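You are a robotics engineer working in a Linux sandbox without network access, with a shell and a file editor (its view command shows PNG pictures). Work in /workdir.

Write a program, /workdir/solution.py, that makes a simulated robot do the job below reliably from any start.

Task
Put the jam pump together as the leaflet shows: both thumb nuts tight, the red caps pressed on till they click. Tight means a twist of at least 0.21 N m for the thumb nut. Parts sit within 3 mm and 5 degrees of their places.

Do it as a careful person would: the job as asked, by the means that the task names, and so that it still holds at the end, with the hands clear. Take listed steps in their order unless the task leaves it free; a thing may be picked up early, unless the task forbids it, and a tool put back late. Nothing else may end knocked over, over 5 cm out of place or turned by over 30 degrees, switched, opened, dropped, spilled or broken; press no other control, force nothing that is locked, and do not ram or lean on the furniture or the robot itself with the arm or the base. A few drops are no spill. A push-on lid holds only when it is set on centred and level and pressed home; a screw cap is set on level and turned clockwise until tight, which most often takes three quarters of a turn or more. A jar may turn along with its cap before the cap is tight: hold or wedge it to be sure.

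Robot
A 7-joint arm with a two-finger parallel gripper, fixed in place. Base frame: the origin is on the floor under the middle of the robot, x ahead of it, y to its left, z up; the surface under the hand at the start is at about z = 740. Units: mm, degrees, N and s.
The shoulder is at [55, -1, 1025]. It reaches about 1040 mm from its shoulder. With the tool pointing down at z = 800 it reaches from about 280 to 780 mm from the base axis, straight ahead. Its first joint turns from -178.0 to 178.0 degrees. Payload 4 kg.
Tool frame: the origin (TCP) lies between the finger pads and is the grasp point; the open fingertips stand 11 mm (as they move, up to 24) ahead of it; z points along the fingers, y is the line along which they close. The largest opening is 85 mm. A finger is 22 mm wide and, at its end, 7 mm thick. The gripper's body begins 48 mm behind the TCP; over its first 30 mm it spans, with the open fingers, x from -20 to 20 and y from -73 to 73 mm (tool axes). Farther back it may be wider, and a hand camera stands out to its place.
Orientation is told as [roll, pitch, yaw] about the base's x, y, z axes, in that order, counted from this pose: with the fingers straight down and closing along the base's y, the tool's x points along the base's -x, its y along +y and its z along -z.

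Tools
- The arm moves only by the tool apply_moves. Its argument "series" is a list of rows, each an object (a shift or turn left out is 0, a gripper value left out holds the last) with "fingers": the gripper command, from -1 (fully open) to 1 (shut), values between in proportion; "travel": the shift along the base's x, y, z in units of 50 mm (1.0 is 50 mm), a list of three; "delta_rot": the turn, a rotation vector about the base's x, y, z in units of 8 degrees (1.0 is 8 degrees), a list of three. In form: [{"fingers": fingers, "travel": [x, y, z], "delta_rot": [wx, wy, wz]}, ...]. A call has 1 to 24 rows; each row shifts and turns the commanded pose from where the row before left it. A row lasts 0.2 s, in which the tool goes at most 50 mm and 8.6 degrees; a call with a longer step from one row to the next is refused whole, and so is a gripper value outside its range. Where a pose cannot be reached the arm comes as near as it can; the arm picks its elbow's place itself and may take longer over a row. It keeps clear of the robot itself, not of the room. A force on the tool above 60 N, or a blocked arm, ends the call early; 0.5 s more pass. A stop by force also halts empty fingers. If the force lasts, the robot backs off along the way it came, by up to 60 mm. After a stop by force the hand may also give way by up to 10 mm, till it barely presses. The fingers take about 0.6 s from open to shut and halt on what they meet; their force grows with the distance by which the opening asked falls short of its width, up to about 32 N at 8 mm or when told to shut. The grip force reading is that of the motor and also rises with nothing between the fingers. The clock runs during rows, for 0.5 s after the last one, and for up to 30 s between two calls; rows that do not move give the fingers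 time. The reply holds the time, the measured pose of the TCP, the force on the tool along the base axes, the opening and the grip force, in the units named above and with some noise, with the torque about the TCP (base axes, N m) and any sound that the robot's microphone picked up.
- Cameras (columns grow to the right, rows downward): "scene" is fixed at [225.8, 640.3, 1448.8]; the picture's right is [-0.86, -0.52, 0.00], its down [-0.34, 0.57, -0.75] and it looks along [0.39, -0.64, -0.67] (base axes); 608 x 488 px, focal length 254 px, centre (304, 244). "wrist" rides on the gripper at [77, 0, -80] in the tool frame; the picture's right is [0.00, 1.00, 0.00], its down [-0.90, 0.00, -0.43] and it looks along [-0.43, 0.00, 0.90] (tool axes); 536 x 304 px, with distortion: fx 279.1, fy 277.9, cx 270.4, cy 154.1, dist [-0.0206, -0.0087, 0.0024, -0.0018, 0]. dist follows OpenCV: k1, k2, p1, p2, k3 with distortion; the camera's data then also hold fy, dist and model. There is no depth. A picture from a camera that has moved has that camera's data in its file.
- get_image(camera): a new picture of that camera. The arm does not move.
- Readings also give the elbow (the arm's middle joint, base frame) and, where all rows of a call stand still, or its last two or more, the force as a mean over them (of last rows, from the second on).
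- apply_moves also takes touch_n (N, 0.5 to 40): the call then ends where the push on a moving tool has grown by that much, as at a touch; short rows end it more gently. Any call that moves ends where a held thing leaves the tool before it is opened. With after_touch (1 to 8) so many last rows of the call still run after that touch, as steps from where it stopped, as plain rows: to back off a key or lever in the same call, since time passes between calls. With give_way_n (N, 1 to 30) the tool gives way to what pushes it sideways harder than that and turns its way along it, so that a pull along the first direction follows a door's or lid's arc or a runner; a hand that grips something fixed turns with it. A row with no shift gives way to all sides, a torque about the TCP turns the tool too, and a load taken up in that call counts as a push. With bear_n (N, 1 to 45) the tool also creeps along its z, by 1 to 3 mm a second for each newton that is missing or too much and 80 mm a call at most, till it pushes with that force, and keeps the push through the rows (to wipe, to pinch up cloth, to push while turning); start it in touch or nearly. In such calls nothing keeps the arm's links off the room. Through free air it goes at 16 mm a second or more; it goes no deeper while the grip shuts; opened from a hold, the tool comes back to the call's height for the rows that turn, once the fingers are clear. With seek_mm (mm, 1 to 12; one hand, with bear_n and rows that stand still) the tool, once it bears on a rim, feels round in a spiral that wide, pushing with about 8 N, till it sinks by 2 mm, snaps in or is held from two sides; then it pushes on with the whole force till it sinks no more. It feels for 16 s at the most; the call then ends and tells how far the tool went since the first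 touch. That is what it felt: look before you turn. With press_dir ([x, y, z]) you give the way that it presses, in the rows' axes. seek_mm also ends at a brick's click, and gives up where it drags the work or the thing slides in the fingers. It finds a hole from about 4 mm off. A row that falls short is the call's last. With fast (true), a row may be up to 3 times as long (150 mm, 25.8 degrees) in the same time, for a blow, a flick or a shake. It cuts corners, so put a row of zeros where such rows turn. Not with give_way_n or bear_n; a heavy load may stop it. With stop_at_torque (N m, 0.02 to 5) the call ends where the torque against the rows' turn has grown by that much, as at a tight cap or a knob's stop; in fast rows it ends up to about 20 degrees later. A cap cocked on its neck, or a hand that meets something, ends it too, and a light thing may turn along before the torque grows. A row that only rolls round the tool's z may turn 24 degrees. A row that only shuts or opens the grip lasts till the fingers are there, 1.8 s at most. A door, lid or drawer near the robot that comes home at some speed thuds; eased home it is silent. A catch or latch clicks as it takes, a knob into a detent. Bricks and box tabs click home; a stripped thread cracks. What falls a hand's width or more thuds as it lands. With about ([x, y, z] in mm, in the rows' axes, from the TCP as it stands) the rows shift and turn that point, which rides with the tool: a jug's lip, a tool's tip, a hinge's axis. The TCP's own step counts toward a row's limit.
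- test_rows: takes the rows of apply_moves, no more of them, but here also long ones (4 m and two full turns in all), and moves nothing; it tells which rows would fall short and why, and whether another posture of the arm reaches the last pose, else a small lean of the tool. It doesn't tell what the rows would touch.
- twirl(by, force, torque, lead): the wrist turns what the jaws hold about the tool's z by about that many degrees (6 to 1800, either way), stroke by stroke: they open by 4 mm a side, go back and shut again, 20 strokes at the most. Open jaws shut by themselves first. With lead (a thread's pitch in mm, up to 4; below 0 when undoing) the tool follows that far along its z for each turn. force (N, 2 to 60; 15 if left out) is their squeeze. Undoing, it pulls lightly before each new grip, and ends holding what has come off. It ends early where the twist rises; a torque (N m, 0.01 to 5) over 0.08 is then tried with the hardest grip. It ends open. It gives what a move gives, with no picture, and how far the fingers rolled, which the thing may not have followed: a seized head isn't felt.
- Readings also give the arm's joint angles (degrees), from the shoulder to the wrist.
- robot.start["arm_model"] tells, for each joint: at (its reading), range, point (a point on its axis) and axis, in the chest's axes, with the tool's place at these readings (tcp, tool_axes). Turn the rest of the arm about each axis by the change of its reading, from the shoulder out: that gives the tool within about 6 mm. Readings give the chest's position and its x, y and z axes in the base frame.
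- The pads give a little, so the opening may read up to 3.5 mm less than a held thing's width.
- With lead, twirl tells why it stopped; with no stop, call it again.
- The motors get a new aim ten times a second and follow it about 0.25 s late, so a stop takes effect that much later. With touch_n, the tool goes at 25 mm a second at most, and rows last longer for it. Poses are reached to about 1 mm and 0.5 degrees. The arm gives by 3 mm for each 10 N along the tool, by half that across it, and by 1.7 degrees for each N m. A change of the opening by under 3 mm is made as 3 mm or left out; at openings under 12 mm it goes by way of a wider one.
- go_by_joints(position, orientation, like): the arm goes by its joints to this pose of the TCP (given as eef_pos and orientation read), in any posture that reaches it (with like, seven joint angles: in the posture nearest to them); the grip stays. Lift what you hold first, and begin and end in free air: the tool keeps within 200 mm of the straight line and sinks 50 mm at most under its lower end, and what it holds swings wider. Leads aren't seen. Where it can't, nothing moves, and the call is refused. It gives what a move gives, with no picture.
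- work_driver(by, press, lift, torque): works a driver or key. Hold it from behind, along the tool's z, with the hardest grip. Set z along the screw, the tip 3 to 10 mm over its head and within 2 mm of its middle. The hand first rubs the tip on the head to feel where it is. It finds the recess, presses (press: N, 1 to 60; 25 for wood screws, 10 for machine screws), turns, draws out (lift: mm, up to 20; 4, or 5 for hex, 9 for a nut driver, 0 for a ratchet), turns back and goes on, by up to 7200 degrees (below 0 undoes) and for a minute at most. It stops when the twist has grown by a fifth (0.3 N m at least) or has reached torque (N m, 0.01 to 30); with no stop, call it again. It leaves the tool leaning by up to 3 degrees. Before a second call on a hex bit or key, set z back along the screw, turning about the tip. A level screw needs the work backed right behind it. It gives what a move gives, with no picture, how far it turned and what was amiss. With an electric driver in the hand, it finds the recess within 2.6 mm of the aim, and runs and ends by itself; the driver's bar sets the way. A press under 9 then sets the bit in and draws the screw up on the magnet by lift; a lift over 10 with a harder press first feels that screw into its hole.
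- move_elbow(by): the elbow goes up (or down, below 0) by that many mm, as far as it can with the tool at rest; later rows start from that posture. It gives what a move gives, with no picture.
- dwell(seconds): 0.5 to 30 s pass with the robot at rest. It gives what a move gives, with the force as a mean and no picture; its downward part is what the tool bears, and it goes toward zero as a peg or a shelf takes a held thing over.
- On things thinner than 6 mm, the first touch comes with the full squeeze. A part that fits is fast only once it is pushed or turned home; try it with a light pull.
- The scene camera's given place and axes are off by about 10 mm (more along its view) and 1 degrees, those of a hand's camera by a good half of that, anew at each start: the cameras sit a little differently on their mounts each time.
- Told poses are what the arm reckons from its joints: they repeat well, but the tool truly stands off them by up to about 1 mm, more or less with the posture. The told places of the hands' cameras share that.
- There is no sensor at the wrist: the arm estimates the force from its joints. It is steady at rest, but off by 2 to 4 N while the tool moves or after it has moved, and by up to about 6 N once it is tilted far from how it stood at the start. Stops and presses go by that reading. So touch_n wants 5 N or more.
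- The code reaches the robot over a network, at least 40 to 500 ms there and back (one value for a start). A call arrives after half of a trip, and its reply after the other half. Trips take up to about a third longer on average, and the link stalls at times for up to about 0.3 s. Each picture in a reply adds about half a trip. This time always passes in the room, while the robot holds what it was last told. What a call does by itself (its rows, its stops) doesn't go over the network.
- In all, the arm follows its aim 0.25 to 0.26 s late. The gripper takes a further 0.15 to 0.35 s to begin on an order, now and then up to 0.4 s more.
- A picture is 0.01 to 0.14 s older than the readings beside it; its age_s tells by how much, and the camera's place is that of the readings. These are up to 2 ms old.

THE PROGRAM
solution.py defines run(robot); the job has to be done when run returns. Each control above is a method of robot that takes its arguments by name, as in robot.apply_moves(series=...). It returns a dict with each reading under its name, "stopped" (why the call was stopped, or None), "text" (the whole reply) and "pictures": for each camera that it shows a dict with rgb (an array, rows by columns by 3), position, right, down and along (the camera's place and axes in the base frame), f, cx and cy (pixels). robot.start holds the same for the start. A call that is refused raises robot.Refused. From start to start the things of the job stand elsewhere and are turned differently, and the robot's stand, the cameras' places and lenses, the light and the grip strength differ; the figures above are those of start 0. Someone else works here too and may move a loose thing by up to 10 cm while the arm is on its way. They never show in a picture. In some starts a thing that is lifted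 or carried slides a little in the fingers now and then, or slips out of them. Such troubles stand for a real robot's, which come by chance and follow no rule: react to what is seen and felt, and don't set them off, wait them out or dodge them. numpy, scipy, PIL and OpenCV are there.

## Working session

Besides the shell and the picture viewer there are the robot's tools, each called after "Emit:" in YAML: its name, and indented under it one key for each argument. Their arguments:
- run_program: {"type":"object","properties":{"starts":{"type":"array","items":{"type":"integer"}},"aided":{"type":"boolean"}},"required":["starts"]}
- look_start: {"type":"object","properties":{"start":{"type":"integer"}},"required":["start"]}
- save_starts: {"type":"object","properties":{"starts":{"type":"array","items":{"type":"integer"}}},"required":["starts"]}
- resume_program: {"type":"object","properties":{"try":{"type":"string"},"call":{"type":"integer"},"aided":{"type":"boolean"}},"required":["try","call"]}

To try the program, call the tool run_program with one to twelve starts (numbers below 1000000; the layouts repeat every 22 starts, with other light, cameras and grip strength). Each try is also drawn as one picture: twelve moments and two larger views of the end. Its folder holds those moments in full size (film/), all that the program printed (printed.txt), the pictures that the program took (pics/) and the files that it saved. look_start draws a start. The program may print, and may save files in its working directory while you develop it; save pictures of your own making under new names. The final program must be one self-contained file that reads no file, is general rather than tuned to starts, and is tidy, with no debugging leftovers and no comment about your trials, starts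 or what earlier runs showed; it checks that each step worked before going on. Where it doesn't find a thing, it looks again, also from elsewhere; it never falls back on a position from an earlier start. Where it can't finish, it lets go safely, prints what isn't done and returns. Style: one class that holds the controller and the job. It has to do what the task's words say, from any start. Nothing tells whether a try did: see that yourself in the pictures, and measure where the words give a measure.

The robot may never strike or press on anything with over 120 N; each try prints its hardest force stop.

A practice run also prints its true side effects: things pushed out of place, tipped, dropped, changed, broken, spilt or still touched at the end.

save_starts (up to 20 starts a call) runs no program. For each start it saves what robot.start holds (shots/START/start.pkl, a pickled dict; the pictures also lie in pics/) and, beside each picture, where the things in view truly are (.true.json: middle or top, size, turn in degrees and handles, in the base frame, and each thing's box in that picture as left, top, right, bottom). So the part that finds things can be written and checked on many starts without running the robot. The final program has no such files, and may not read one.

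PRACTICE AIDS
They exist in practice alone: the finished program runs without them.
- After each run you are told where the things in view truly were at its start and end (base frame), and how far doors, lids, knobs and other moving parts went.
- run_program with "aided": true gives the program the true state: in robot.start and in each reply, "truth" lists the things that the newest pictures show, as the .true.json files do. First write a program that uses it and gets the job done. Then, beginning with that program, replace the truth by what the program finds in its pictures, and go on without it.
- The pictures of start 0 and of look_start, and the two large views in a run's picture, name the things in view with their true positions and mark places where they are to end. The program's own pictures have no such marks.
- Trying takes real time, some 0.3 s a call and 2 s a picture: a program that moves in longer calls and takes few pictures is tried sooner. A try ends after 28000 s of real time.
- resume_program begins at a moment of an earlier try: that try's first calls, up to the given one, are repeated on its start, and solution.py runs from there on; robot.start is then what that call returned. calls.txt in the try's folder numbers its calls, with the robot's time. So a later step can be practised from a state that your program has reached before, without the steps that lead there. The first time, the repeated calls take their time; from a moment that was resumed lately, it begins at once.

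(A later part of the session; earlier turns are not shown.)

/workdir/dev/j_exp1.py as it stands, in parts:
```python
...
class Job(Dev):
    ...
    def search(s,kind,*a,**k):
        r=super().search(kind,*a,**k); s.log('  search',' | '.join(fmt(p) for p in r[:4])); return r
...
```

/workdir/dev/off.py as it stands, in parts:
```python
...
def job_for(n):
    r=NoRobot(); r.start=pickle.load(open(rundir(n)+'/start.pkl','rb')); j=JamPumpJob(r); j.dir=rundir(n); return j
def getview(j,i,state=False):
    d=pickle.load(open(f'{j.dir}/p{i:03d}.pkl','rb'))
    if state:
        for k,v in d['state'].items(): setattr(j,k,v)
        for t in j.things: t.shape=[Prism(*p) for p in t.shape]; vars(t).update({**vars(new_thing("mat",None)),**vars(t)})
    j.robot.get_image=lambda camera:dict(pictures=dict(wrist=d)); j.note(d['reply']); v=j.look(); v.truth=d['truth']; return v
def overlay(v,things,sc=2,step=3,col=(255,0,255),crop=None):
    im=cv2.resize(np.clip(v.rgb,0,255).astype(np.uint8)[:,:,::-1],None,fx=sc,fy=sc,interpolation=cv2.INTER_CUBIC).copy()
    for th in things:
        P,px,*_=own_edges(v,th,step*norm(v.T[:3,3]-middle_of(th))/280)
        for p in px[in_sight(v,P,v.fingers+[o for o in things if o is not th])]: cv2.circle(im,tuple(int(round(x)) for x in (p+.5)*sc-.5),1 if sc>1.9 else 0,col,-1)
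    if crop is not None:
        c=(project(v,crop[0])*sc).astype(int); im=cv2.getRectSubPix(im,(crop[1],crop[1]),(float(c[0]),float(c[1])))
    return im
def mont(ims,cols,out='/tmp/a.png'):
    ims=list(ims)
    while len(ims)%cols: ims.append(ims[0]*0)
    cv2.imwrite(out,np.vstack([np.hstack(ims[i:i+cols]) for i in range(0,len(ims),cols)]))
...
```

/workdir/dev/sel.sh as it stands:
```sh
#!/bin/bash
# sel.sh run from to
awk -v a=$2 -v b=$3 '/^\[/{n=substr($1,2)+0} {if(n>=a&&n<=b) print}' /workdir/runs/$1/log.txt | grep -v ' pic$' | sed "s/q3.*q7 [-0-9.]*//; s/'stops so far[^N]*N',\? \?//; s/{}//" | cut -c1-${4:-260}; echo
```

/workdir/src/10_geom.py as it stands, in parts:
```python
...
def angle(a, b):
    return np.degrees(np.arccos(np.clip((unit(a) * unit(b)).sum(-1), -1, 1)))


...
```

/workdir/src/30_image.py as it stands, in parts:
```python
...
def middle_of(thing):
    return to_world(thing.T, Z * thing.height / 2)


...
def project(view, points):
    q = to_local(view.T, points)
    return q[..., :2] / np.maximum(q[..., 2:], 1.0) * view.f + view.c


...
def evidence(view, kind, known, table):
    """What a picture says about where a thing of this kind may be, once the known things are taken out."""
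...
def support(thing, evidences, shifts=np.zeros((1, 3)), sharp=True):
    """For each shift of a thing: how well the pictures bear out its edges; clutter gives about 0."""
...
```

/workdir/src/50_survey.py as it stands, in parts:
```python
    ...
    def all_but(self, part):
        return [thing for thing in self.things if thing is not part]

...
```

```bash
cd /workdir; cat src/10_geom.py src/20_hand.py; cat dev/harness.py dev/j_full.py; cat dev/brief.sh
```

```text
# ---------------------------------------------------------------- geometry

def unit(v):
    v = np.asarray(v, float)
    return v / np.maximum(np.linalg.norm(v, axis=-1, keepdims=True), 1e-12)


def turn(axis, degrees):
    """Rotation matrix about an axis."""
    return Rotation.from_rotvec(unit(axis) * np.radians(degrees)).as_matrix()


def turn_between(a, b):
    """The smallest rotation that takes direction a to direction b."""
    axis = np.cross(a, b)
    if np.linalg.norm(axis) < 1e-9:
        axis = np.cross(a, X if abs(a[0]) < 0.9 else Y)
    return turn(axis, angle(a, b))


def rotvec(R):
    return Rotation.from_matrix(R).as_rotvec(degrees=True)


def angle(a, b):
    return np.degrees(np.arccos(np.clip((unit(a) * unit(b)).sum(-1), -1, 1)))


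def wrap(degrees):
    return (degrees + 180) % 360 - 180


def heading(v):
    return np.degrees(np.arctan2(v[..., 1], v[..., 0]))


def pose(p=(0, 0, 0), R=None):
    T = np.eye(4)
    T[:3, 3] = p
    if R is not None:
        T[:3, :3] = R
    return T


def shifted(T, by):
    return pose(T[:3, 3] + by, T[:3, :3])


def to_world(T, points):
    return np.asarray(points, float) @ T[:3, :3].T + T[:3, 3]


def to_local(T, points):
    return (np.asarray(points, float) - T[:3, 3]) @ T[:3, :3]


def nudged(T, twist):
    """T shifted by twist[:3] and turned about its own origin by twist[3:] (radians)."""
    return pose(T[:3, 3] + twist[:3], Rotation.from_rotvec(twist[3:]).as_matrix() @ T[:3, :3])


def twist_between(A, B):
    return np.r_[B[:3, 3] - A[:3, 3], np.radians(rotvec(B[:3, :3] @ A[:3, :3].T))]


def between(A, B, mm, degrees):
    """Poses on the straight way from A to B (B included) in steps of at most mm and degrees."""
    twist = twist_between(A, B)
    n = int(np.ceil(max(norm(twist[:3]) / mm, np.degrees(norm(twist[3:])) / degrees, 1e-6)))
    return [nudged(A, twist * (i + 1) / n) for i in range(n)]


def grid(radius, step):
    """Level shifts that fill a circle."""
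    ticks = np.arange(-int(radius / step), int(radius / step) + 1) * step
    return np.array([(x, y, 0.0) for x, y in product(ticks, ticks) if np.hypot(x, y) <= radius])


def bounding_radius(shape):
    return max(np.hypot(np.hypot(abs(p.x) + p.hx, abs(p.y) + (p.hy or 0)), max(-p.z0, p.z1)) for p in shape)


def distance_to(shape, q):
    """Signed distance from points q, given in the shape's frame, to the shape with its holes filled."""
    best = np.full(q.shape[:-1], np.inf)
    for p in shape:
        x, y = np.abs(q[..., 0] - p.x), np.abs(q[..., 1] - p.y)
        if p.hy is None:
            side = np.hypot(x, y) - p.hx
        else:
            x, y = x - p.hx, y - p.hy
            side = np.hypot(np.maximum(x, 0), np.maximum(y, 0)) + np.minimum(np.maximum(x, y), 0)
        end = np.maximum(p.z0 - q[..., 2], q[..., 2] - p.z1)
        outside = np.hypot(np.maximum(side, 0), np.maximum(end, 0))
        best = np.minimum(best, outside + np.minimum(np.maximum(side, end), 0))
    return best


def cast(shape, eye, rays):
    """Distance along unit rays from eye to the shape, all in the shape's frame; inf where they miss."""
    rays = np.where(np.abs(rays) < 1e-9, 1e-9, rays)
    flat = rays[:, 0] ** 2 + rays[:, 1] ** 2

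    def slab(axis, low, high):
        a, b = (low - eye[axis]) / rays[:, axis], (high - eye[axis]) / rays[:, axis]
        return np.minimum(a, b), np.maximum(a, b)

    def disc(x, y, r):
        dx, dy = eye[0] - x, eye[1] - y
        middle = -(dx * rays[:, 0] + dy * rays[:, 1]) / flat
        square = middle ** 2 - (dx * dx + dy * dy - r * r) / flat
        half = np.where(square > 0, np.sqrt(np.abs(square)), -1.0)
        return middle - half, middle + half

    best = np.full(len(rays), np.inf)
    for p in shape:
        spans = [slab(2, p.z0, p.z1)]
        if p.hy is None:
            spans.append(disc(p.x, p.y, p.hx))
        else:
            spans += [slab(0, p.x - p.hx, p.x + p.hx), slab(1, p.y - p.hy, p.y + p.hy)]
        enter, leave = np.max([s[0] for s in spans], 0), np.min([s[1] for s in spans], 0)
        for hole in p.holes:
            a, b = disc(*hole)
            enter = np.where((a < enter) & (enter < b), b, enter)
        best = np.where((enter < leave) & (enter > 0), np.minimum(best, enter), best)
    return best


def outline(shape, eye, step):
    """Points on the edges of a shape that face the eye, about step mm apart.

    Columns: point (0:3), tangent (3:6), way out of the material (6:9), kind of edge (9), prism (10).
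    """
    rows = []

    def add(points, tangents, outward, kind, index):
        block = np.empty((len(points), 11))
        block[:, 0:3], block[:, 3:6], block[:, 6:9], block[:, 9:] = points, tangents, outward, (kind, index)
        rows.append(block)

    def spread(half):
        n = max(2, int(2 * half / step))
        return ((np.arange(n) + 0.5) / n * 2 - 1) * half

    def circle(x, y, r):
        a = np.linspace(0, 2 * np.pi, max(12, int(2 * np.pi * r / step)), endpoint=False)
        out = np.c_[np.cos(a), np.sin(a), 0 * a]
        return out * r + (x, y, 0), out

    for index, p in enumerate(shape):
        centre = np.array([p.x, p.y, 0.0])
        if p.hy is None:
            contours = [(*circle(p.x, p.y, p.hx), RIM)]
            toward = (eye - centre) * (1, 1, 0)
            graze = np.degrees(np.arccos(min(1.0, p.hx / max(norm(toward), 1e-6))))
            grazing = [turn(Z, s * graze) @ unit(toward) for s in (1, -1)] if graze > 10 else []
            uprights = [(centre + out * p.hx, out) for out in grazing]
        else:
            contours = []
            for out, half, along in ((X, p.hx, p.hy), (-X, p.hx, p.hy), (Y, p.hy, p.hx), (-Y, p.hy, p.hx)):
                points = centre + out * half + spread(along)[:, None] * np.array([-out[1], out[0], 0])
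                contours.append((points, np.tile(out, (len(points), 1)), RIM))
            corners = [(centre + (sx * p.hx, sy * p.hy, 0), np.array([sx, sy, 0.0]))
                       for sx in (1, -1) for sy in (1, -1)]
            uprights = [(c, out) for c, out in corners if ((eye - c) * out).max() > 0]
        for hole in p.holes:
            points, out = circle(*hole)
            contours.append((points, -out, MOUTH))
        for points, out, kind in contours:
            tangents = np.c_[-out[:, 1], out[:, 0], out[:, 2]]
            wall_seen = ((eye - points) * out).sum(1) > 0
            for z, sign in ((p.z1, 1), (p.z0, -1)):
                if (eye[2] - z) * sign > 0:
                    add(points + z * Z, tangents, out, kind, index)
                else:
                    add(points[wall_seen] + z * Z, tangents[wall_seen], sign * Z, kind + 1, index)
        heights = ((p.z0 + p.z1) / 2 + spread((p.z1 - p.z0) / 2))[:, None] * Z
        for foot, out in uprights:
            add(foot + heights, Z, out, FLANK, index)
    return np.vstack(rows)


# ---------------------------------------------------------------- the hand

def fingertip(gap):
    """How far the fingertips stand ahead of the TCP at this opening; they swing on a link."""
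    return np.sqrt(57.5 ** 2 - (37 - (WIDEST - gap) / 2) ** 2) - 33.2


def hand_spheres(gap):
    """Spheres (x, y, z, radius) that fill fingers, gripper, camera and wrist, in the tool frame."""
    tip, pad = fingertip(gap), gap / 2
    finger = [(x, pad + 3.5, tip - 3.5 - z, 3.5) for x in (-7.5, -2.5, 2.5, 7.5) for z in range(0, 31, 6)]
    finger += [(x, pad + 8.5, tip - z, 5) for x in (-3, 3) for z in (11, 19, 27, 35)]
    finger += [(x, pad + y, tip - z, 9) for x in (-9, 0, 9) for y, z in ((8, 46), (20, 49))]
    for x, k in product((-9, 9), (0, 0.33, 0.67, 1)):
        finger.append((x, (1 - k) * (pad + 21) + k * 58, (1 - k) * (tip - 54) - k * (66 + gap / 4), 10))
        finger.append((x, (1 - k) * (pad + 6) + k * 13, (1 - k) * (tip - 50) - k * 80, 9))
    body = [(0, -15, -68, 20), (0, 15, -68, 20), (0, 0, -112, 40), (0, 0, -140, 42), (84, 0, -93, 21),
            (55, 0, -110, 11), (-44, 0, -97, 21), (-44, 0, -115, 21), (0, 0, -185, 72)]
    body += [(0, 0, z, 50) for z in (-230, -270, -310)]
    return np.array(finger + [(x, -y, z, r) for x, y, z, r in finger] + body, float)


def finger_shape(gap):
    """What the fingers hide from the hand camera, with a little to spare, in the tool frame."""
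    tip, pad = fingertip(gap), gap / 2
    return [prism for s in (1, -1) for prism in (
        box(24, 9.5, tip - 38, tip + 1.5, y=s * (pad + 3.5)), box(19, 9, tip - 38, tip - 2, y=s * (pad + 12)),
        box(40, 18, tip - 75, tip - 38, y=s * (pad + 7)), box(30, 20, tip - 75, tip - 41, y=s * (pad + 23)),
        box(30, 40, -90, tip - 52, y=s * (pad + 30)))]


@cache
def hull_of(kind):
    """Points on the surface of a kind of thing."""
    points = []
    for p in SHAPES[kind]:
        if p.hy is None:
            around = p.hx * RING[:, :2]
        else:
            around = product(np.linspace(-p.hx, p.hx, int(p.hx / 4.5) + 2), (-p.hy, 0, p.hy))
        levels = np.linspace(p.z0, p.z1, int((p.z1 - p.z0) / 14) + 2)
        points += [(p.x + x, p.y + y, z) for (x, y), z in product(around, levels)]
    return np.array(points)


def gripped(kind):
    """The prism by which a kind of part is held."""
    return SHAPES[kind][int(kind in ("check valve", "piston", "thumb nut"))]


def width_of(kind):
    return 2 * (gripped(kind).hy or gripped(kind).hx)


def spins_of(kind):
    """Turns about its own z that leave a part as it is."""
    return np.array([pose(R=turn(Z, a)) for a in range(0, 360, 180 if gripped(kind).hy else 15)])


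def symmetries_of(kind):
    spins, flip = spins_of(kind), pose(Z * gripped(kind).z1, turn(X, 180))
    return np.vstack([spins, flip @ spins]) if len(SHAPES[kind]) == 1 else spins


@cache
def grips_of(kind):
    """Ways to have a part between the pads: the tool's pose in the part's frame as it is held and as it is
    taken, the width that the fingers then span, and how poor a hold it is. A plate or bar that is hard to
    reach may be taken askew: it lines up with the pads as they shut.
    """
    p, width = gripped(kind), width_of(kind)
    tip, spheres, middle = fingertip(width), hand_spheres(width), Z * (p.z0 + p.z1) / 2
    face = np.array(list(product(np.arange(-p.hx, p.hx) if p.hy else [0], [0], np.linspace(p.z0, p.z1, 30))))
    askew = [(0, 0)]
    if p.hy:
        contacts = product([middle + X * x for x in (0, -20, 20, -45, 45)], [0], (-2, 0, 1.5, 3, 5, 8))
        askew += [(0, roll) for roll in (-9, -6, -3, 3, 6, 9)]
        askew += [(sign * skew, 0) for sign in (1, -1) for skew in (10, 20, 30, 40, 50) if skew * p.hx < 3300]
    elif p.z1 - p.z0 > 30:
        contacts = product([Z * z for z in np.arange(p.z1 - 6, p.z0, -11)], (0, -5, 5), (5, 12))
    else:
        contacts = product([middle], (0, -3, 3, -6, 6, -9, 9), (-1, 1, 3, 5, 8))
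    ways = []
    for (spot, across, depth), pitch in product(contacts, range(-170, 181, 10)):
        R = FINGERS_DOWN @ turn(Y, pitch)
        T = pose(spot - R @ (across, 0, tip - depth), R)
        on_pad = to_local(T, face)
        hold = np.minimum(11 - np.abs(on_pad[:, 0]), tip - on_pad[:, 2]).max()
        if hold > 3.5 and (distance_to(SHAPES[kind], to_world(T, spheres[:, :3])) - spheres[:, 3]).min() > -0.3:
            cost = 0.12 * (11 - hold) ** 2 + 0.1 * (12 - depth) + 0.15 * abs(spot[0])
            for skew, roll in askew[:1 if spot[0] else None]:
                taken = pose(spot, turn(Z, skew) @ turn(X, roll)) @ pose(-spot) @ T
                span = (width + 24 * np.sin(np.radians(abs(skew)))) / np.cos(np.radians(skew)) + abs(roll) / 6
                ways.append((T, taken, span, cost + 0.4 * abs(roll) + 0.2 * abs(skew) + 4 * bool(skew)))
    return [np.array(column) for column in zip(*ways)]


# ======== dev harness
import pickle, time, signal, os, traceback
np.set_printoptions(suppress=True, precision=2, linewidth=200)
import copyreg; copyreg.pickle(Prism, lambda p:(tuple,(tuple(p),)))
class Watchdog(BaseException): pass
class Dev(JamPumpJob):
    MAXCALLS=1500; MAXSIM=2200; MAXREAL=2400; VERB=False
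    def __init__(s,robot):
        s.ncall=0; s.npic=0; s.t0=time.time(); s.sim0=robot.start['t']; s.treal={}
        s.logf=open('log.txt','w')
        super().__init__(robot)
        pickle.dump(robot.start,open('start.pkl','wb'))
    def log(s,*a):
        print(f'[{s.ncall} {s.reply["t"]:.0f}s p{s.npic}]',*a,file=s.logf,flush=True)
    def command(s,control,**k):
        s.ncall+=1
        if s.ncall>s.MAXCALLS or s.reply['t']-s.sim0>s.MAXSIM or time.time()-s.t0>s.MAXREAL: raise Watchdog()
        t=time.time(); r=super().command(control,**k); s.treal[control]=s.treal.get(control,0)+time.time()-t
        if control=='get_image':
            P=r['pictures'][k['camera']]
            pickle.dump(dict(P,p=s.tool[:3,3].copy(),R=s.tool[:3,:3].copy(),gap=s.gap,truth=r.get('truth'),call=s.ncall,reply={a:b for a,b in s.reply.items() if a not in('pictures','truth')},
               state={a:b for a,b in vars(s).items() if a in('things','held','station','body','rack','mount','told_mount','table','balance','aim','opening')}),open(f'p{s.npic:03d}.pkl','wb')); s.npic+=1
            s.log('  . pic')
        else:
            ex={a:b for a,b in r.items() if a not in('t','eef_pos','orientation','force','ft_torque','finger_gap','gripper_force','stopped','text','pictures','truth','elbow','chest position','chest axes','arm_model','joint angles','mean force',"joints allow a turn about the tool's z of")}
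            s.log('  .',control[:5],len(k.get('series',[])),{a:b for a,b in k.items() if a not in('series','position','orientation','like')} or '',r['eef_pos'],r['orientation'],'F',s.force,'T',r['ft_torque'],'gap',r['finger_gap'],r['gripper_force'],'q3',r['joint angles'][2],'q7',r['joint angles'][6],str(ex).replace("the force on the tool changed by as much as was asked; the commanded pose now lies on the row's line, as far along as the tool got",'TOUCH') if ex else '')
        return r
def alarm(*a): raise Watchdog()
def run(robot):
    job=Job(robot)
    try:
        signal.signal(signal.SIGALRM,alarm); signal.alarm(job.MAXREAL+30)
    except Exception as e: print('no alarm',e)
    try: job.run()
    except Watchdog: print('WATCHDOG')
    except Exception: job.log(traceback.format_exc()); print(traceback.format_exc()[-150:])
    print('real',round(time.time()-job.t0),'cpu',round(time.process_time()),'pics',job.npic,{a:round(b) for a,b in job.treal.items()},time.strftime('%H:%M:%S',time.gmtime(job.t0)))
def fmt(t): return f"{t.kind[:7]} {middle_of(t)} ax{angle(t.T[:3,2],Z):.1f} h{heading(t.T[:3,0]):.1f} q{t.quality:.2f}{'L' if t.level else 'f'}"
class Job(Dev):
    MAXCALLS=1300; MAXSIM=2000; MAXREAL=2500
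    truth=None
    def look(s):
        v=super().look(); return v
    def command(s,c,**k):
        r=super().command(c,**k)
        if c=='get_image': s.truth=r.get('truth')
        return r
    def tr(s,p):
        L=[t for t in s.truth or [] if t['name']==p.kind]
        if not L: return ''
        t=min(L,key=lambda t:norm(t['centre']-middle_of(p))); return f" ERR {middle_of(p)-t['centre']} tilt {t['tilt']} yaw {t['yaw']}"
    def survey(s):
        super().survey(); s.log('SURVEY table',s.table,'mount',(inv(s.told_mount)@s.mount)[:3,3])
        for t in s.things: s.log('  T',fmt(t))
    def inspect(s,p):
        r=super().inspect(p); s.log('INSPECT',r,fmt(p),s.tr(p)); return r
    def search(s,kind,*a,**k):
        r=super().search(kind,*a,**k); s.log('  search',' | '.join(fmt(p) for p in r[:4])); return r
    def plan(s,p,*a):
        t=time.time(); r=super().plan(p,*a)
        s.log('PLAN',p.kind,f'{time.time()-t:.0f}s',r and f'cost {r.cost:.1f} grip {r.grip[:3,3]} pitch {rotvec(FINGERS_DOWN@r.grip[:3,:3].T)[1]:.0f} drop {r.drop} span {r.span:.0f} q {s.posture(r.grasp[None])[0][0].round()}'); return r
    def sighted(s,p):
        try: r=super().sighted(p)
        except RuntimeError: s.log('SEEN no',s.tr(p)); raise
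        s.log('SEEN',r,s.tr(p)); return r
    def feel(s,*a):
        r=super().feel(*a); s.log('FEEL',round(r,2)); return r
    def measure_grip(s,p,v,**k):
        g=p.grip.copy(); super().measure_grip(p,v,**k)
        s.log('GRIP',k['down'],'d',p.grip[:3,3]-g[:3,3],'rot',rotvec(p.grip[:3,:3]@g[:3,:3].T),'q',support(p,[evidence(v,p.kind,[],s.table)]),s.tr(p))
    def advance(s,sh,**k):
        r=super().advance(sh,**k)
        if r>1.5: s.log('LEFT',round(r,1),'of',round(norm(sh),1))
        return r
    def check(s,p,slot):
        try: super().check(p,slot)
        finally: s.log('CHECK',fmt(p),to_local(slot,p.T[:3,3]),s.tr(p))
    def attempt(s,step,slot):
        s.log('ATTEMPT',step.kind)
        try: return super().attempt(step,slot)
        except RuntimeError as e: s.log('TROUBLE',e); raise
    def screw(s,nut,deg):
        r=super().screw(nut,deg)
        if s.truth is not None:
            T=s.command('get_image',camera='wrist').get('truth') or []
        else: T=[]
        s.log('SCREW',round(deg),r,[(t['name'][:5],t['centre'][2],t['yaw'],t['tilt']) for t in T if t['name'] in('thumb nut','clamp plate') and t['centre'][2]>800]); return r
    def press(s,cap):
        try: super().press(cap)
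        finally: s.log('PRESS',s.clicked)
    def ease(s,g,**k):
        r=super().ease(g,**k)
        if r>1.5: s.log('LEFT ease',round(r,1))
        return r
    def wiggle(s,w,mm):
        z=s.tool[2,3]; super().wiggle(w,mm); s.log('WIGGLE',mm,'at',round(bottom_of(new_thing(s.held.kind,s.tool@s.held.grip))-s.table,1),'sank',round(z-s.tool[2,3],1))
    def drag_out(s,p):
        s.log('DRAG',fmt(p)); super().drag_out(p)
#!/bin/bash
# brief.sh run [pattern]
/workdir/dev/ev.sh $1 "${2:-ATTEMPT|AGAIN|WIGGLE|LEFT ease|TROUBLE|DRAG|INSPECT False|DROPPED}" 100 | sed 's/^\[\([0-9]*\) [0-9]*s p[0-9]*\]/\1/; s/ATTEMPT/@/; s/AGAIN/@/; s/DROPPED/@DROP/; s/LEFT ease/L/; s/WIGGLE \(...\)[0-9]* at/W\1/; s/sank /s/; s/INSPECT False \([a-z]*\).*/NOT \1/' | tr '\n' ' ' | sed 's/ \([0-9]*\) @/\n\1/g' | grep -E ' L |W[0-9]|TROUBLE|DRAG|NOT|DROP' | cut -c1-700; echo
```

```bash
cd /workdir; cat dev/ed.py; cat dev/off.py; cat /tmp/v.py; cat dev/s.sh dev/ev.sh; ls runs | tail -20
```

```text
def sub(f,a,b,n=1):
    f='/workdir/src/'+f if '/' not in f else f
    s=open(f).read(); assert s.count(a)>=1,(f,a); assert n==0 or s.count(a)==n,(f,a,s.count(a)); open(f,'w').write(s.replace(a,b))
def redef(f,name,new):
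    import re
    f='/workdir/src/'+f; s=open(f).read(); m=re.search(r'^( *)def '+name+r'\(',s,re.M); ind=m[1]
    e=re.search(r'\n\n+(?= {0,%d}\S)'%len(ind),s[m.start():]); end=m.start()+e.start() if e else len(s.rstrip('\n'))
    if new.strip(): s=s[:m.start()]+new.strip('\n')+s[end:]
    else: s=s[:m.start()]+s[end:].lstrip('\n')
    open(f,'w').write(s)
# offline helpers: load saved pictures into a job without robot
import glob,pickle,sys,time,re
exec(''.join(open(f).read() for f in sorted(glob.glob('/workdir/src/*.py'))))
np.set_printoptions(suppress=True,precision=2,linewidth=200)
class NoRobot:
    class Refused(Exception): pass
def rundir(n): return glob.glob(f'/workdir/runs/00[89]_start{n}')[0] if isinstance(n,int) else '/workdir/runs/'+n
def job_for(n):
    r=NoRobot(); r.start=pickle.load(open(rundir(n)+'/start.pkl','rb')); j=JamPumpJob(r); j.dir=rundir(n); return j
def getview(j,i,state=False):
    d=pickle.load(open(f'{j.dir}/p{i:03d}.pkl','rb'))
    if state:
        for k,v in d['state'].items(): setattr(j,k,v)
        for t in j.things: t.shape=[Prism(*p) for p in t.shape]; vars(t).update({**vars(new_thing("mat",None)),**vars(t)})
    j.robot.get_image=lambda camera:dict(pictures=dict(wrist=d)); j.note(d['reply']); v=j.look(); v.truth=d['truth']; return v
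def overlay(v,things,sc=2,step=3,col=(255,0,255),crop=None):
    im=cv2.resize(np.clip(v.rgb,0,255).astype(np.uint8)[:,:,::-1],None,fx=sc,fy=sc,interpolation=cv2.INTER_CUBIC).copy()
    for th in things:
        P,px,*_=own_edges(v,th,step*norm(v.T[:3,3]-middle_of(th))/280)
        for p in px[in_sight(v,P,v.fingers+[o for o in things if o is not th])]: cv2.circle(im,tuple(int(round(x)) for x in (p+.5)*sc-.5),1 if sc>1.9 else 0,col,-1)
    if crop is not None:
        c=(project(v,crop[0])*sc).astype(int); im=cv2.getRectSubPix(im,(crop[1],crop[1]),(float(c[0]),float(c[1])))
    return im
def mont(ims,cols,out='/tmp/a.png'):
    ims=list(ims)
    while len(ims)%cols: ims.append(ims[0]*0)
    cv2.imwrite(out,np.vstack([np.hstack(ims[i:i+cols]) for i in range(0,len(ims),cols)]))
def label(im,t): cv2.putText(im,str(t),(3,14),0,0.5,(0,255,255),1); return im
TRUE={}
for l in open('/workdir/dev/list.txt'):
    if l.startswith('=='): cur=TRUE.setdefault(int(l.split()[1]),[])
    else:
        m=re.match(r'\s+([a-z ]+) (\[.*?\]) (\[.*?\]) (\S+) (\S+)',l)
        if m: cur.append((m[1],np.array(eval(m[2])),float(m[4]),float(m[5])))
def kit(n):
    j=job_for(n)
    for k,v in pickle.load(open('/tmp/kit.pkl','rb'))[n].items(): setattr(j,k,v)
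    for t in j.things: t.shape=[Prism(*p) for p in t.shape]; vars(t).update({**vars(new_thing("mat",None)),**vars(t)})
    return j,[getview(j,i) for i in range(9)]
TRUE=pickle.load(open('/workdir/dev/true.pkl','rb'))
def others(j,V):
    j.things+=j.search('clamp plate',V,1,list(j.things),to_world([t for t in j.things if t.kind=='rest'][0].T,(0,44,19)),20)[:1]
    j.things+=[new_thing('piston',j.rack.T@pose((x,66,6))) for x in CUPS]
    for kind,cnt in (('yoke bar',1),('check valve',3),('rod cap',3),('thumb nut',2)): j.things+=j.search(kind,V,cnt,list(j.things))[:cnt]
def full(n):
    j,V=kit(n); j.things=pickle.load(open(f'/tmp/things{n}.pkl','rb'))
    for t in j.things: t.shape=[Prism(*p) for p in t.shape]; vars(t).update({**vars(new_thing("mat",None)),**vars(t)})
    j.body=j.of_kind('body')[0]; return j,V
def fences(j):
    L=j.of_kind('leaflet')
    if L: j.things=[t for t in j.things if t.kind not in('leaflet','next station')]+[new_thing("leaflet stand", L[0].T), new_thing("next station", j.station)]
def events(run,pat):
    for l in open(rundir(run)+'/log.txt'):
        m=re.match(r'\[\d+ \d+s p(\d+)\] '+pat+r'.*?\[(.*?)\]',l)
        if m: yield int(m[1]),np.array(m[2].split(),float),l
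exec(open('/workdir/dev/off.py').read())
j=job_for(sys.argv[1]); ims=[]
for i in eval(sys.argv[2]):
    v=getview(j,i,True); ims.append(label(overlay(v,j.things if len(sys.argv)>4 else [],float(sys.argv[3]) if len(sys.argv)>3 else 1.5),i))
mont(ims,2 if len(ims)>1 else 1)
#!/bin/bash
/workdir/dev/sel.sh $1 $2 $3 400 | sed "s/  */ /g; s/ T \[[^]]*\]//; s/apply//; s/^\[\([0-9]*\) [0-9]*s \(p[0-9]*\)\]/\1 \2/; s/[{}']//g; s/, / /g; s/stopped in //; s/touch_n/t/" | grep -v search | cut -c1-${4:-165}
#!/bin/bash
# ev.sh run [pattern]
grep -v '\]   \. \|\]   T \|  search' /workdir/runs/$1/log.txt | grep -E "${2:-.}" | sed 's/  */ /g; s/\[ /[/g' | cut -c1-${3:-150}
013_start0
013_start3
013_start5
013_start7
014_start0
014_start10
014_start18
014_start2
015_start10
015_start18
015_start2
015_start27
016_start18
016_start2
016_start21
016_start4
017_start18
017_start2
017_start4
017_start7
```

```bash
cd /workdir; dev/ev.sh 017_start4 "search|INSPECT|TROUBLE|DROP|AGAIN" 260 | tail -22
```

```text
[27 85s p11] INSPECT True cylinde [542.54 191.47 777.3 ] ax34.2 h-105.2 q0.32f ERR [0.54 0.47 -0.7 ] tilt 35 yaw -115.0
[34 101s p13] INSPECT True cylinde [542.6 191.41 776.77] ax34.2 h-105.2 q0.32f ERR [0.6 0.41 -1.23] tilt 35 yaw -115.0
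[51 136s p18] INSPECT True seat pl [619.43 69.09 758.56] ax0.0 h-88.2 q0.77L ERR [0.43 0.09 -0.44] tilt 0 yaw -88.0
[74 181s p23] AGAIN
[107 252s p29] AGAIN
[132 299s p36] INSPECT True rod cap [312.66 -55.03 747.61] ax0.0 h-0.0 q0.50L ERR [-0.34 -0.03 -0.39] tilt 0 yaw 158.0
[142 317s p38] DROPPED rod cap
[153 336s p43] INSPECT True rod cap [355.83 7.02 748.51] ax90.0 h16.2 q0.42L ERR [-0.17 0.02 -0.49] tilt 88 yaw 110.0
[173 374s p49] INSPECT True piston [631.22 240.16 801.81] ax0.0 h-0.0 q0.22L ERR [0.22 0.16 -0.19] tilt 0 yaw -90.0
[183 395s p51] DROPPED piston
[193 427s p56] INSPECT False piston [488.37 126.87 789.83] ax42.3 h20.0 q0.08f ERR [0.37 -0.13 -1.17] tilt 40 yaw -96.0
[207 466s p63] INSPECT False piston [488.67 127.86 789.19] ax43.7 h20.0 q0.02f ERR [0.67 0.86 -1.81] tilt 40 yaw -96.0
[211 474s p65] INSPECT False piston [461.91 118.48 795.81] ax0.0 h-0.0 q0.01L ERR [-26.09 -8.52 4.81] tilt 40 yaw -96.0
[215 485s p67] INSPECT False piston [551.49 -231.7 749. ] ax96.0 h-97.5 q0.01L ERR [63.49 -358.7 -42. ] tilt 40 yaw -96.0
[250 568s p84] INSPECT False piston [483.98 122.6 794.34] ax31.1 h10.0 q0.01f ERR [-4.02 -4.4 3.34] tilt 40 yaw -96.0
```

```bash
cd /workdir; python3 /tmp/v.py 017_start4 "[54,55,61,62]" 1.5 o; cp /tmp/a.png /tmp/b.png; python3 /tmp/v.py 017_start4 "[54,55,61,62]" 1.5; grep -n "search" runs/017_start4/log.txt | tail -9 | cut -c1-330
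```

```text
262:[173 374s p49]   search piston [631.22 240.16 801.81] ax0.0 h-0.0 q0.22L
284:[189 404s p54]   search piston [488.37 126.87 789.83] ax42.3 h20.0 q0.08f | piston [460.27 116.79 795.81] ax0.0 h0.0 q-0.02L | piston [650.57  88.62 771.42] ax58.7 h-110.0 q-0.05f | piston [691.64 196.72 795.81] ax0.0 h0.0 q-0.08L
289:[193 427s p56]   search piston [487.98 127.   788.96] ax43.7 h20.0 q0.01f | piston [472.19 139.01 756.91] ax96.0 h-123.4 q-0.07L | piston [466.5  121.79 795.81] ax0.0 h-0.0 q-0.09L
301:[203 442s p61]   search piston [488.67 127.86 789.19] ax43.7 h20.0 q0.02f | piston [461.91 118.48 795.81] ax0.0 h-0.0 q0.01L | piston [ 551.49 -231.7   749.  ] ax96.0 h-97.5 q0.01L | piston [ 664.11 -265.74  815.6 ] ax0.0 h-0.0 q-0.06L
306:[207 466s p63]   search piston [481.52 128.06 793.17] ax30.5 h30.0 q-0.00f | piston [474.65 139.82 756.91] ax96.0 h-124.0 q-0.07L
312:[211 474s p65]   search piston [481.25 128.21 794.03] ax30.0 h30.0 q0.01f | piston [461.3  118.22 795.81] ax0.0 h-0.0 q-0.05L
318:[215 485s p67]   search piston [ 546.53 -253.85  755.  ] ax96.0 h161.8 q-0.10L | piston [ 564.37 -228.99  801.81] ax0.0 h0.0 q-0.19L
351:[246 530s p82]   search piston [483.98 122.6  794.34] ax31.1 h10.0 q0.01f | piston [769.42 465.99 755.  ] ax96.0 h170.0 q-0.02L | piston [ 733.52 -238.68  755.03] ax96.0 h172.2 q-0.02L | piston [468.53 125.73 796.65] ax17.8 h40.0 q-0.11f
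356:[250 568s p84]   search piston [488.   127.26 789.07] ax43.7 h20.0 q0.02f | piston [463.49 118.28 801.81] ax0.0 h0.0 q-0.09L
```

View /tmp/a.png

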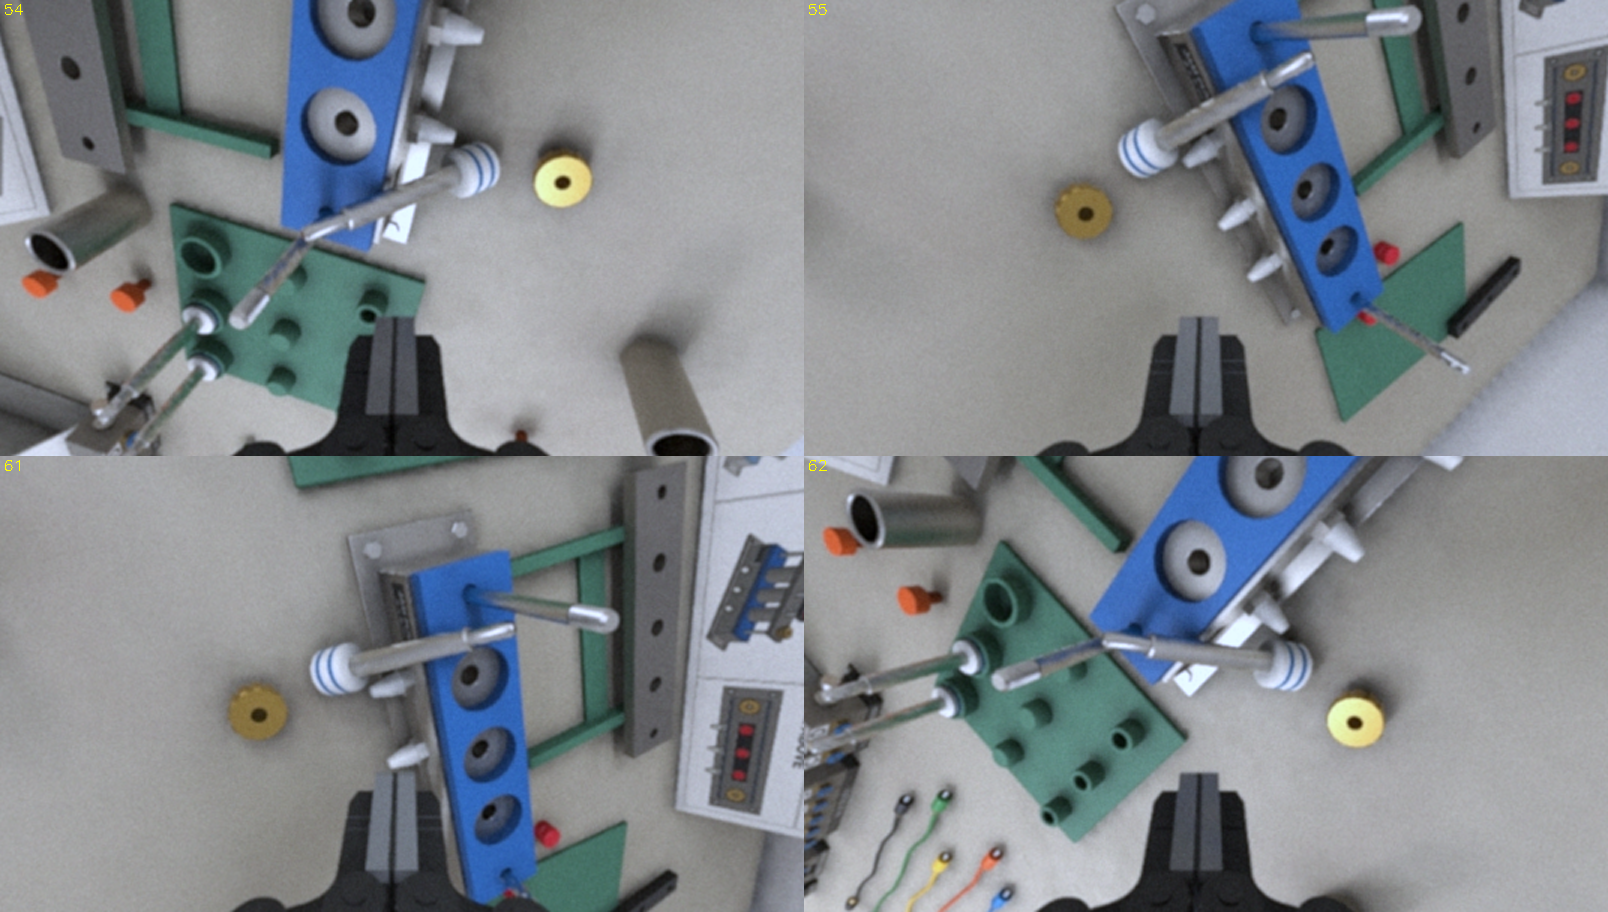

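```bash
cd /workdir; cat > /tmp/t20.py <<'E'
exec(open('/workdir/dev/off.py').read())
j=job_for('017_start4')
V=[getview(j,54,True),getview(j,55)]
p=j.things[-1]; print(p.kind,middle_of(p))
oth=j.all_but(p)
F=j.search('piston',V,1,oth,middle_of(p),22)
E=[evidence(v,'piston',oth,j.table) for v in V]
f=F[0]; print(middle_of(f),f.quality,angle(f.T[:3,2],Z),[support(f,[e]) for e in E])
ims=[overlay(v,[f],4,crop=(middle_of(f),700)) for v in V]
for v,e in zip(V,E):
    im=cv2.resize((np.clip(norm(e.sharp,axis=2),0,1)*255).astype(np.uint8),None,fx=4,fy=4); im=cv2.cvtColor(im,cv2.COLOR_GRAY2BGR)
    c=project(v,middle_of(f))*4; ims.append(cv2.getRectSubPix(im,(700,700),(float(c[0]),float(c[1]))))
mont(ims,2)
E
python3 /tmp/t20.py
```

```text
piston [488.37 126.87 789.83]
[487.98 127.   788.96] 0.014258613203138882 43.70833512973725 [array([0.04]), array([-0.07])]
```

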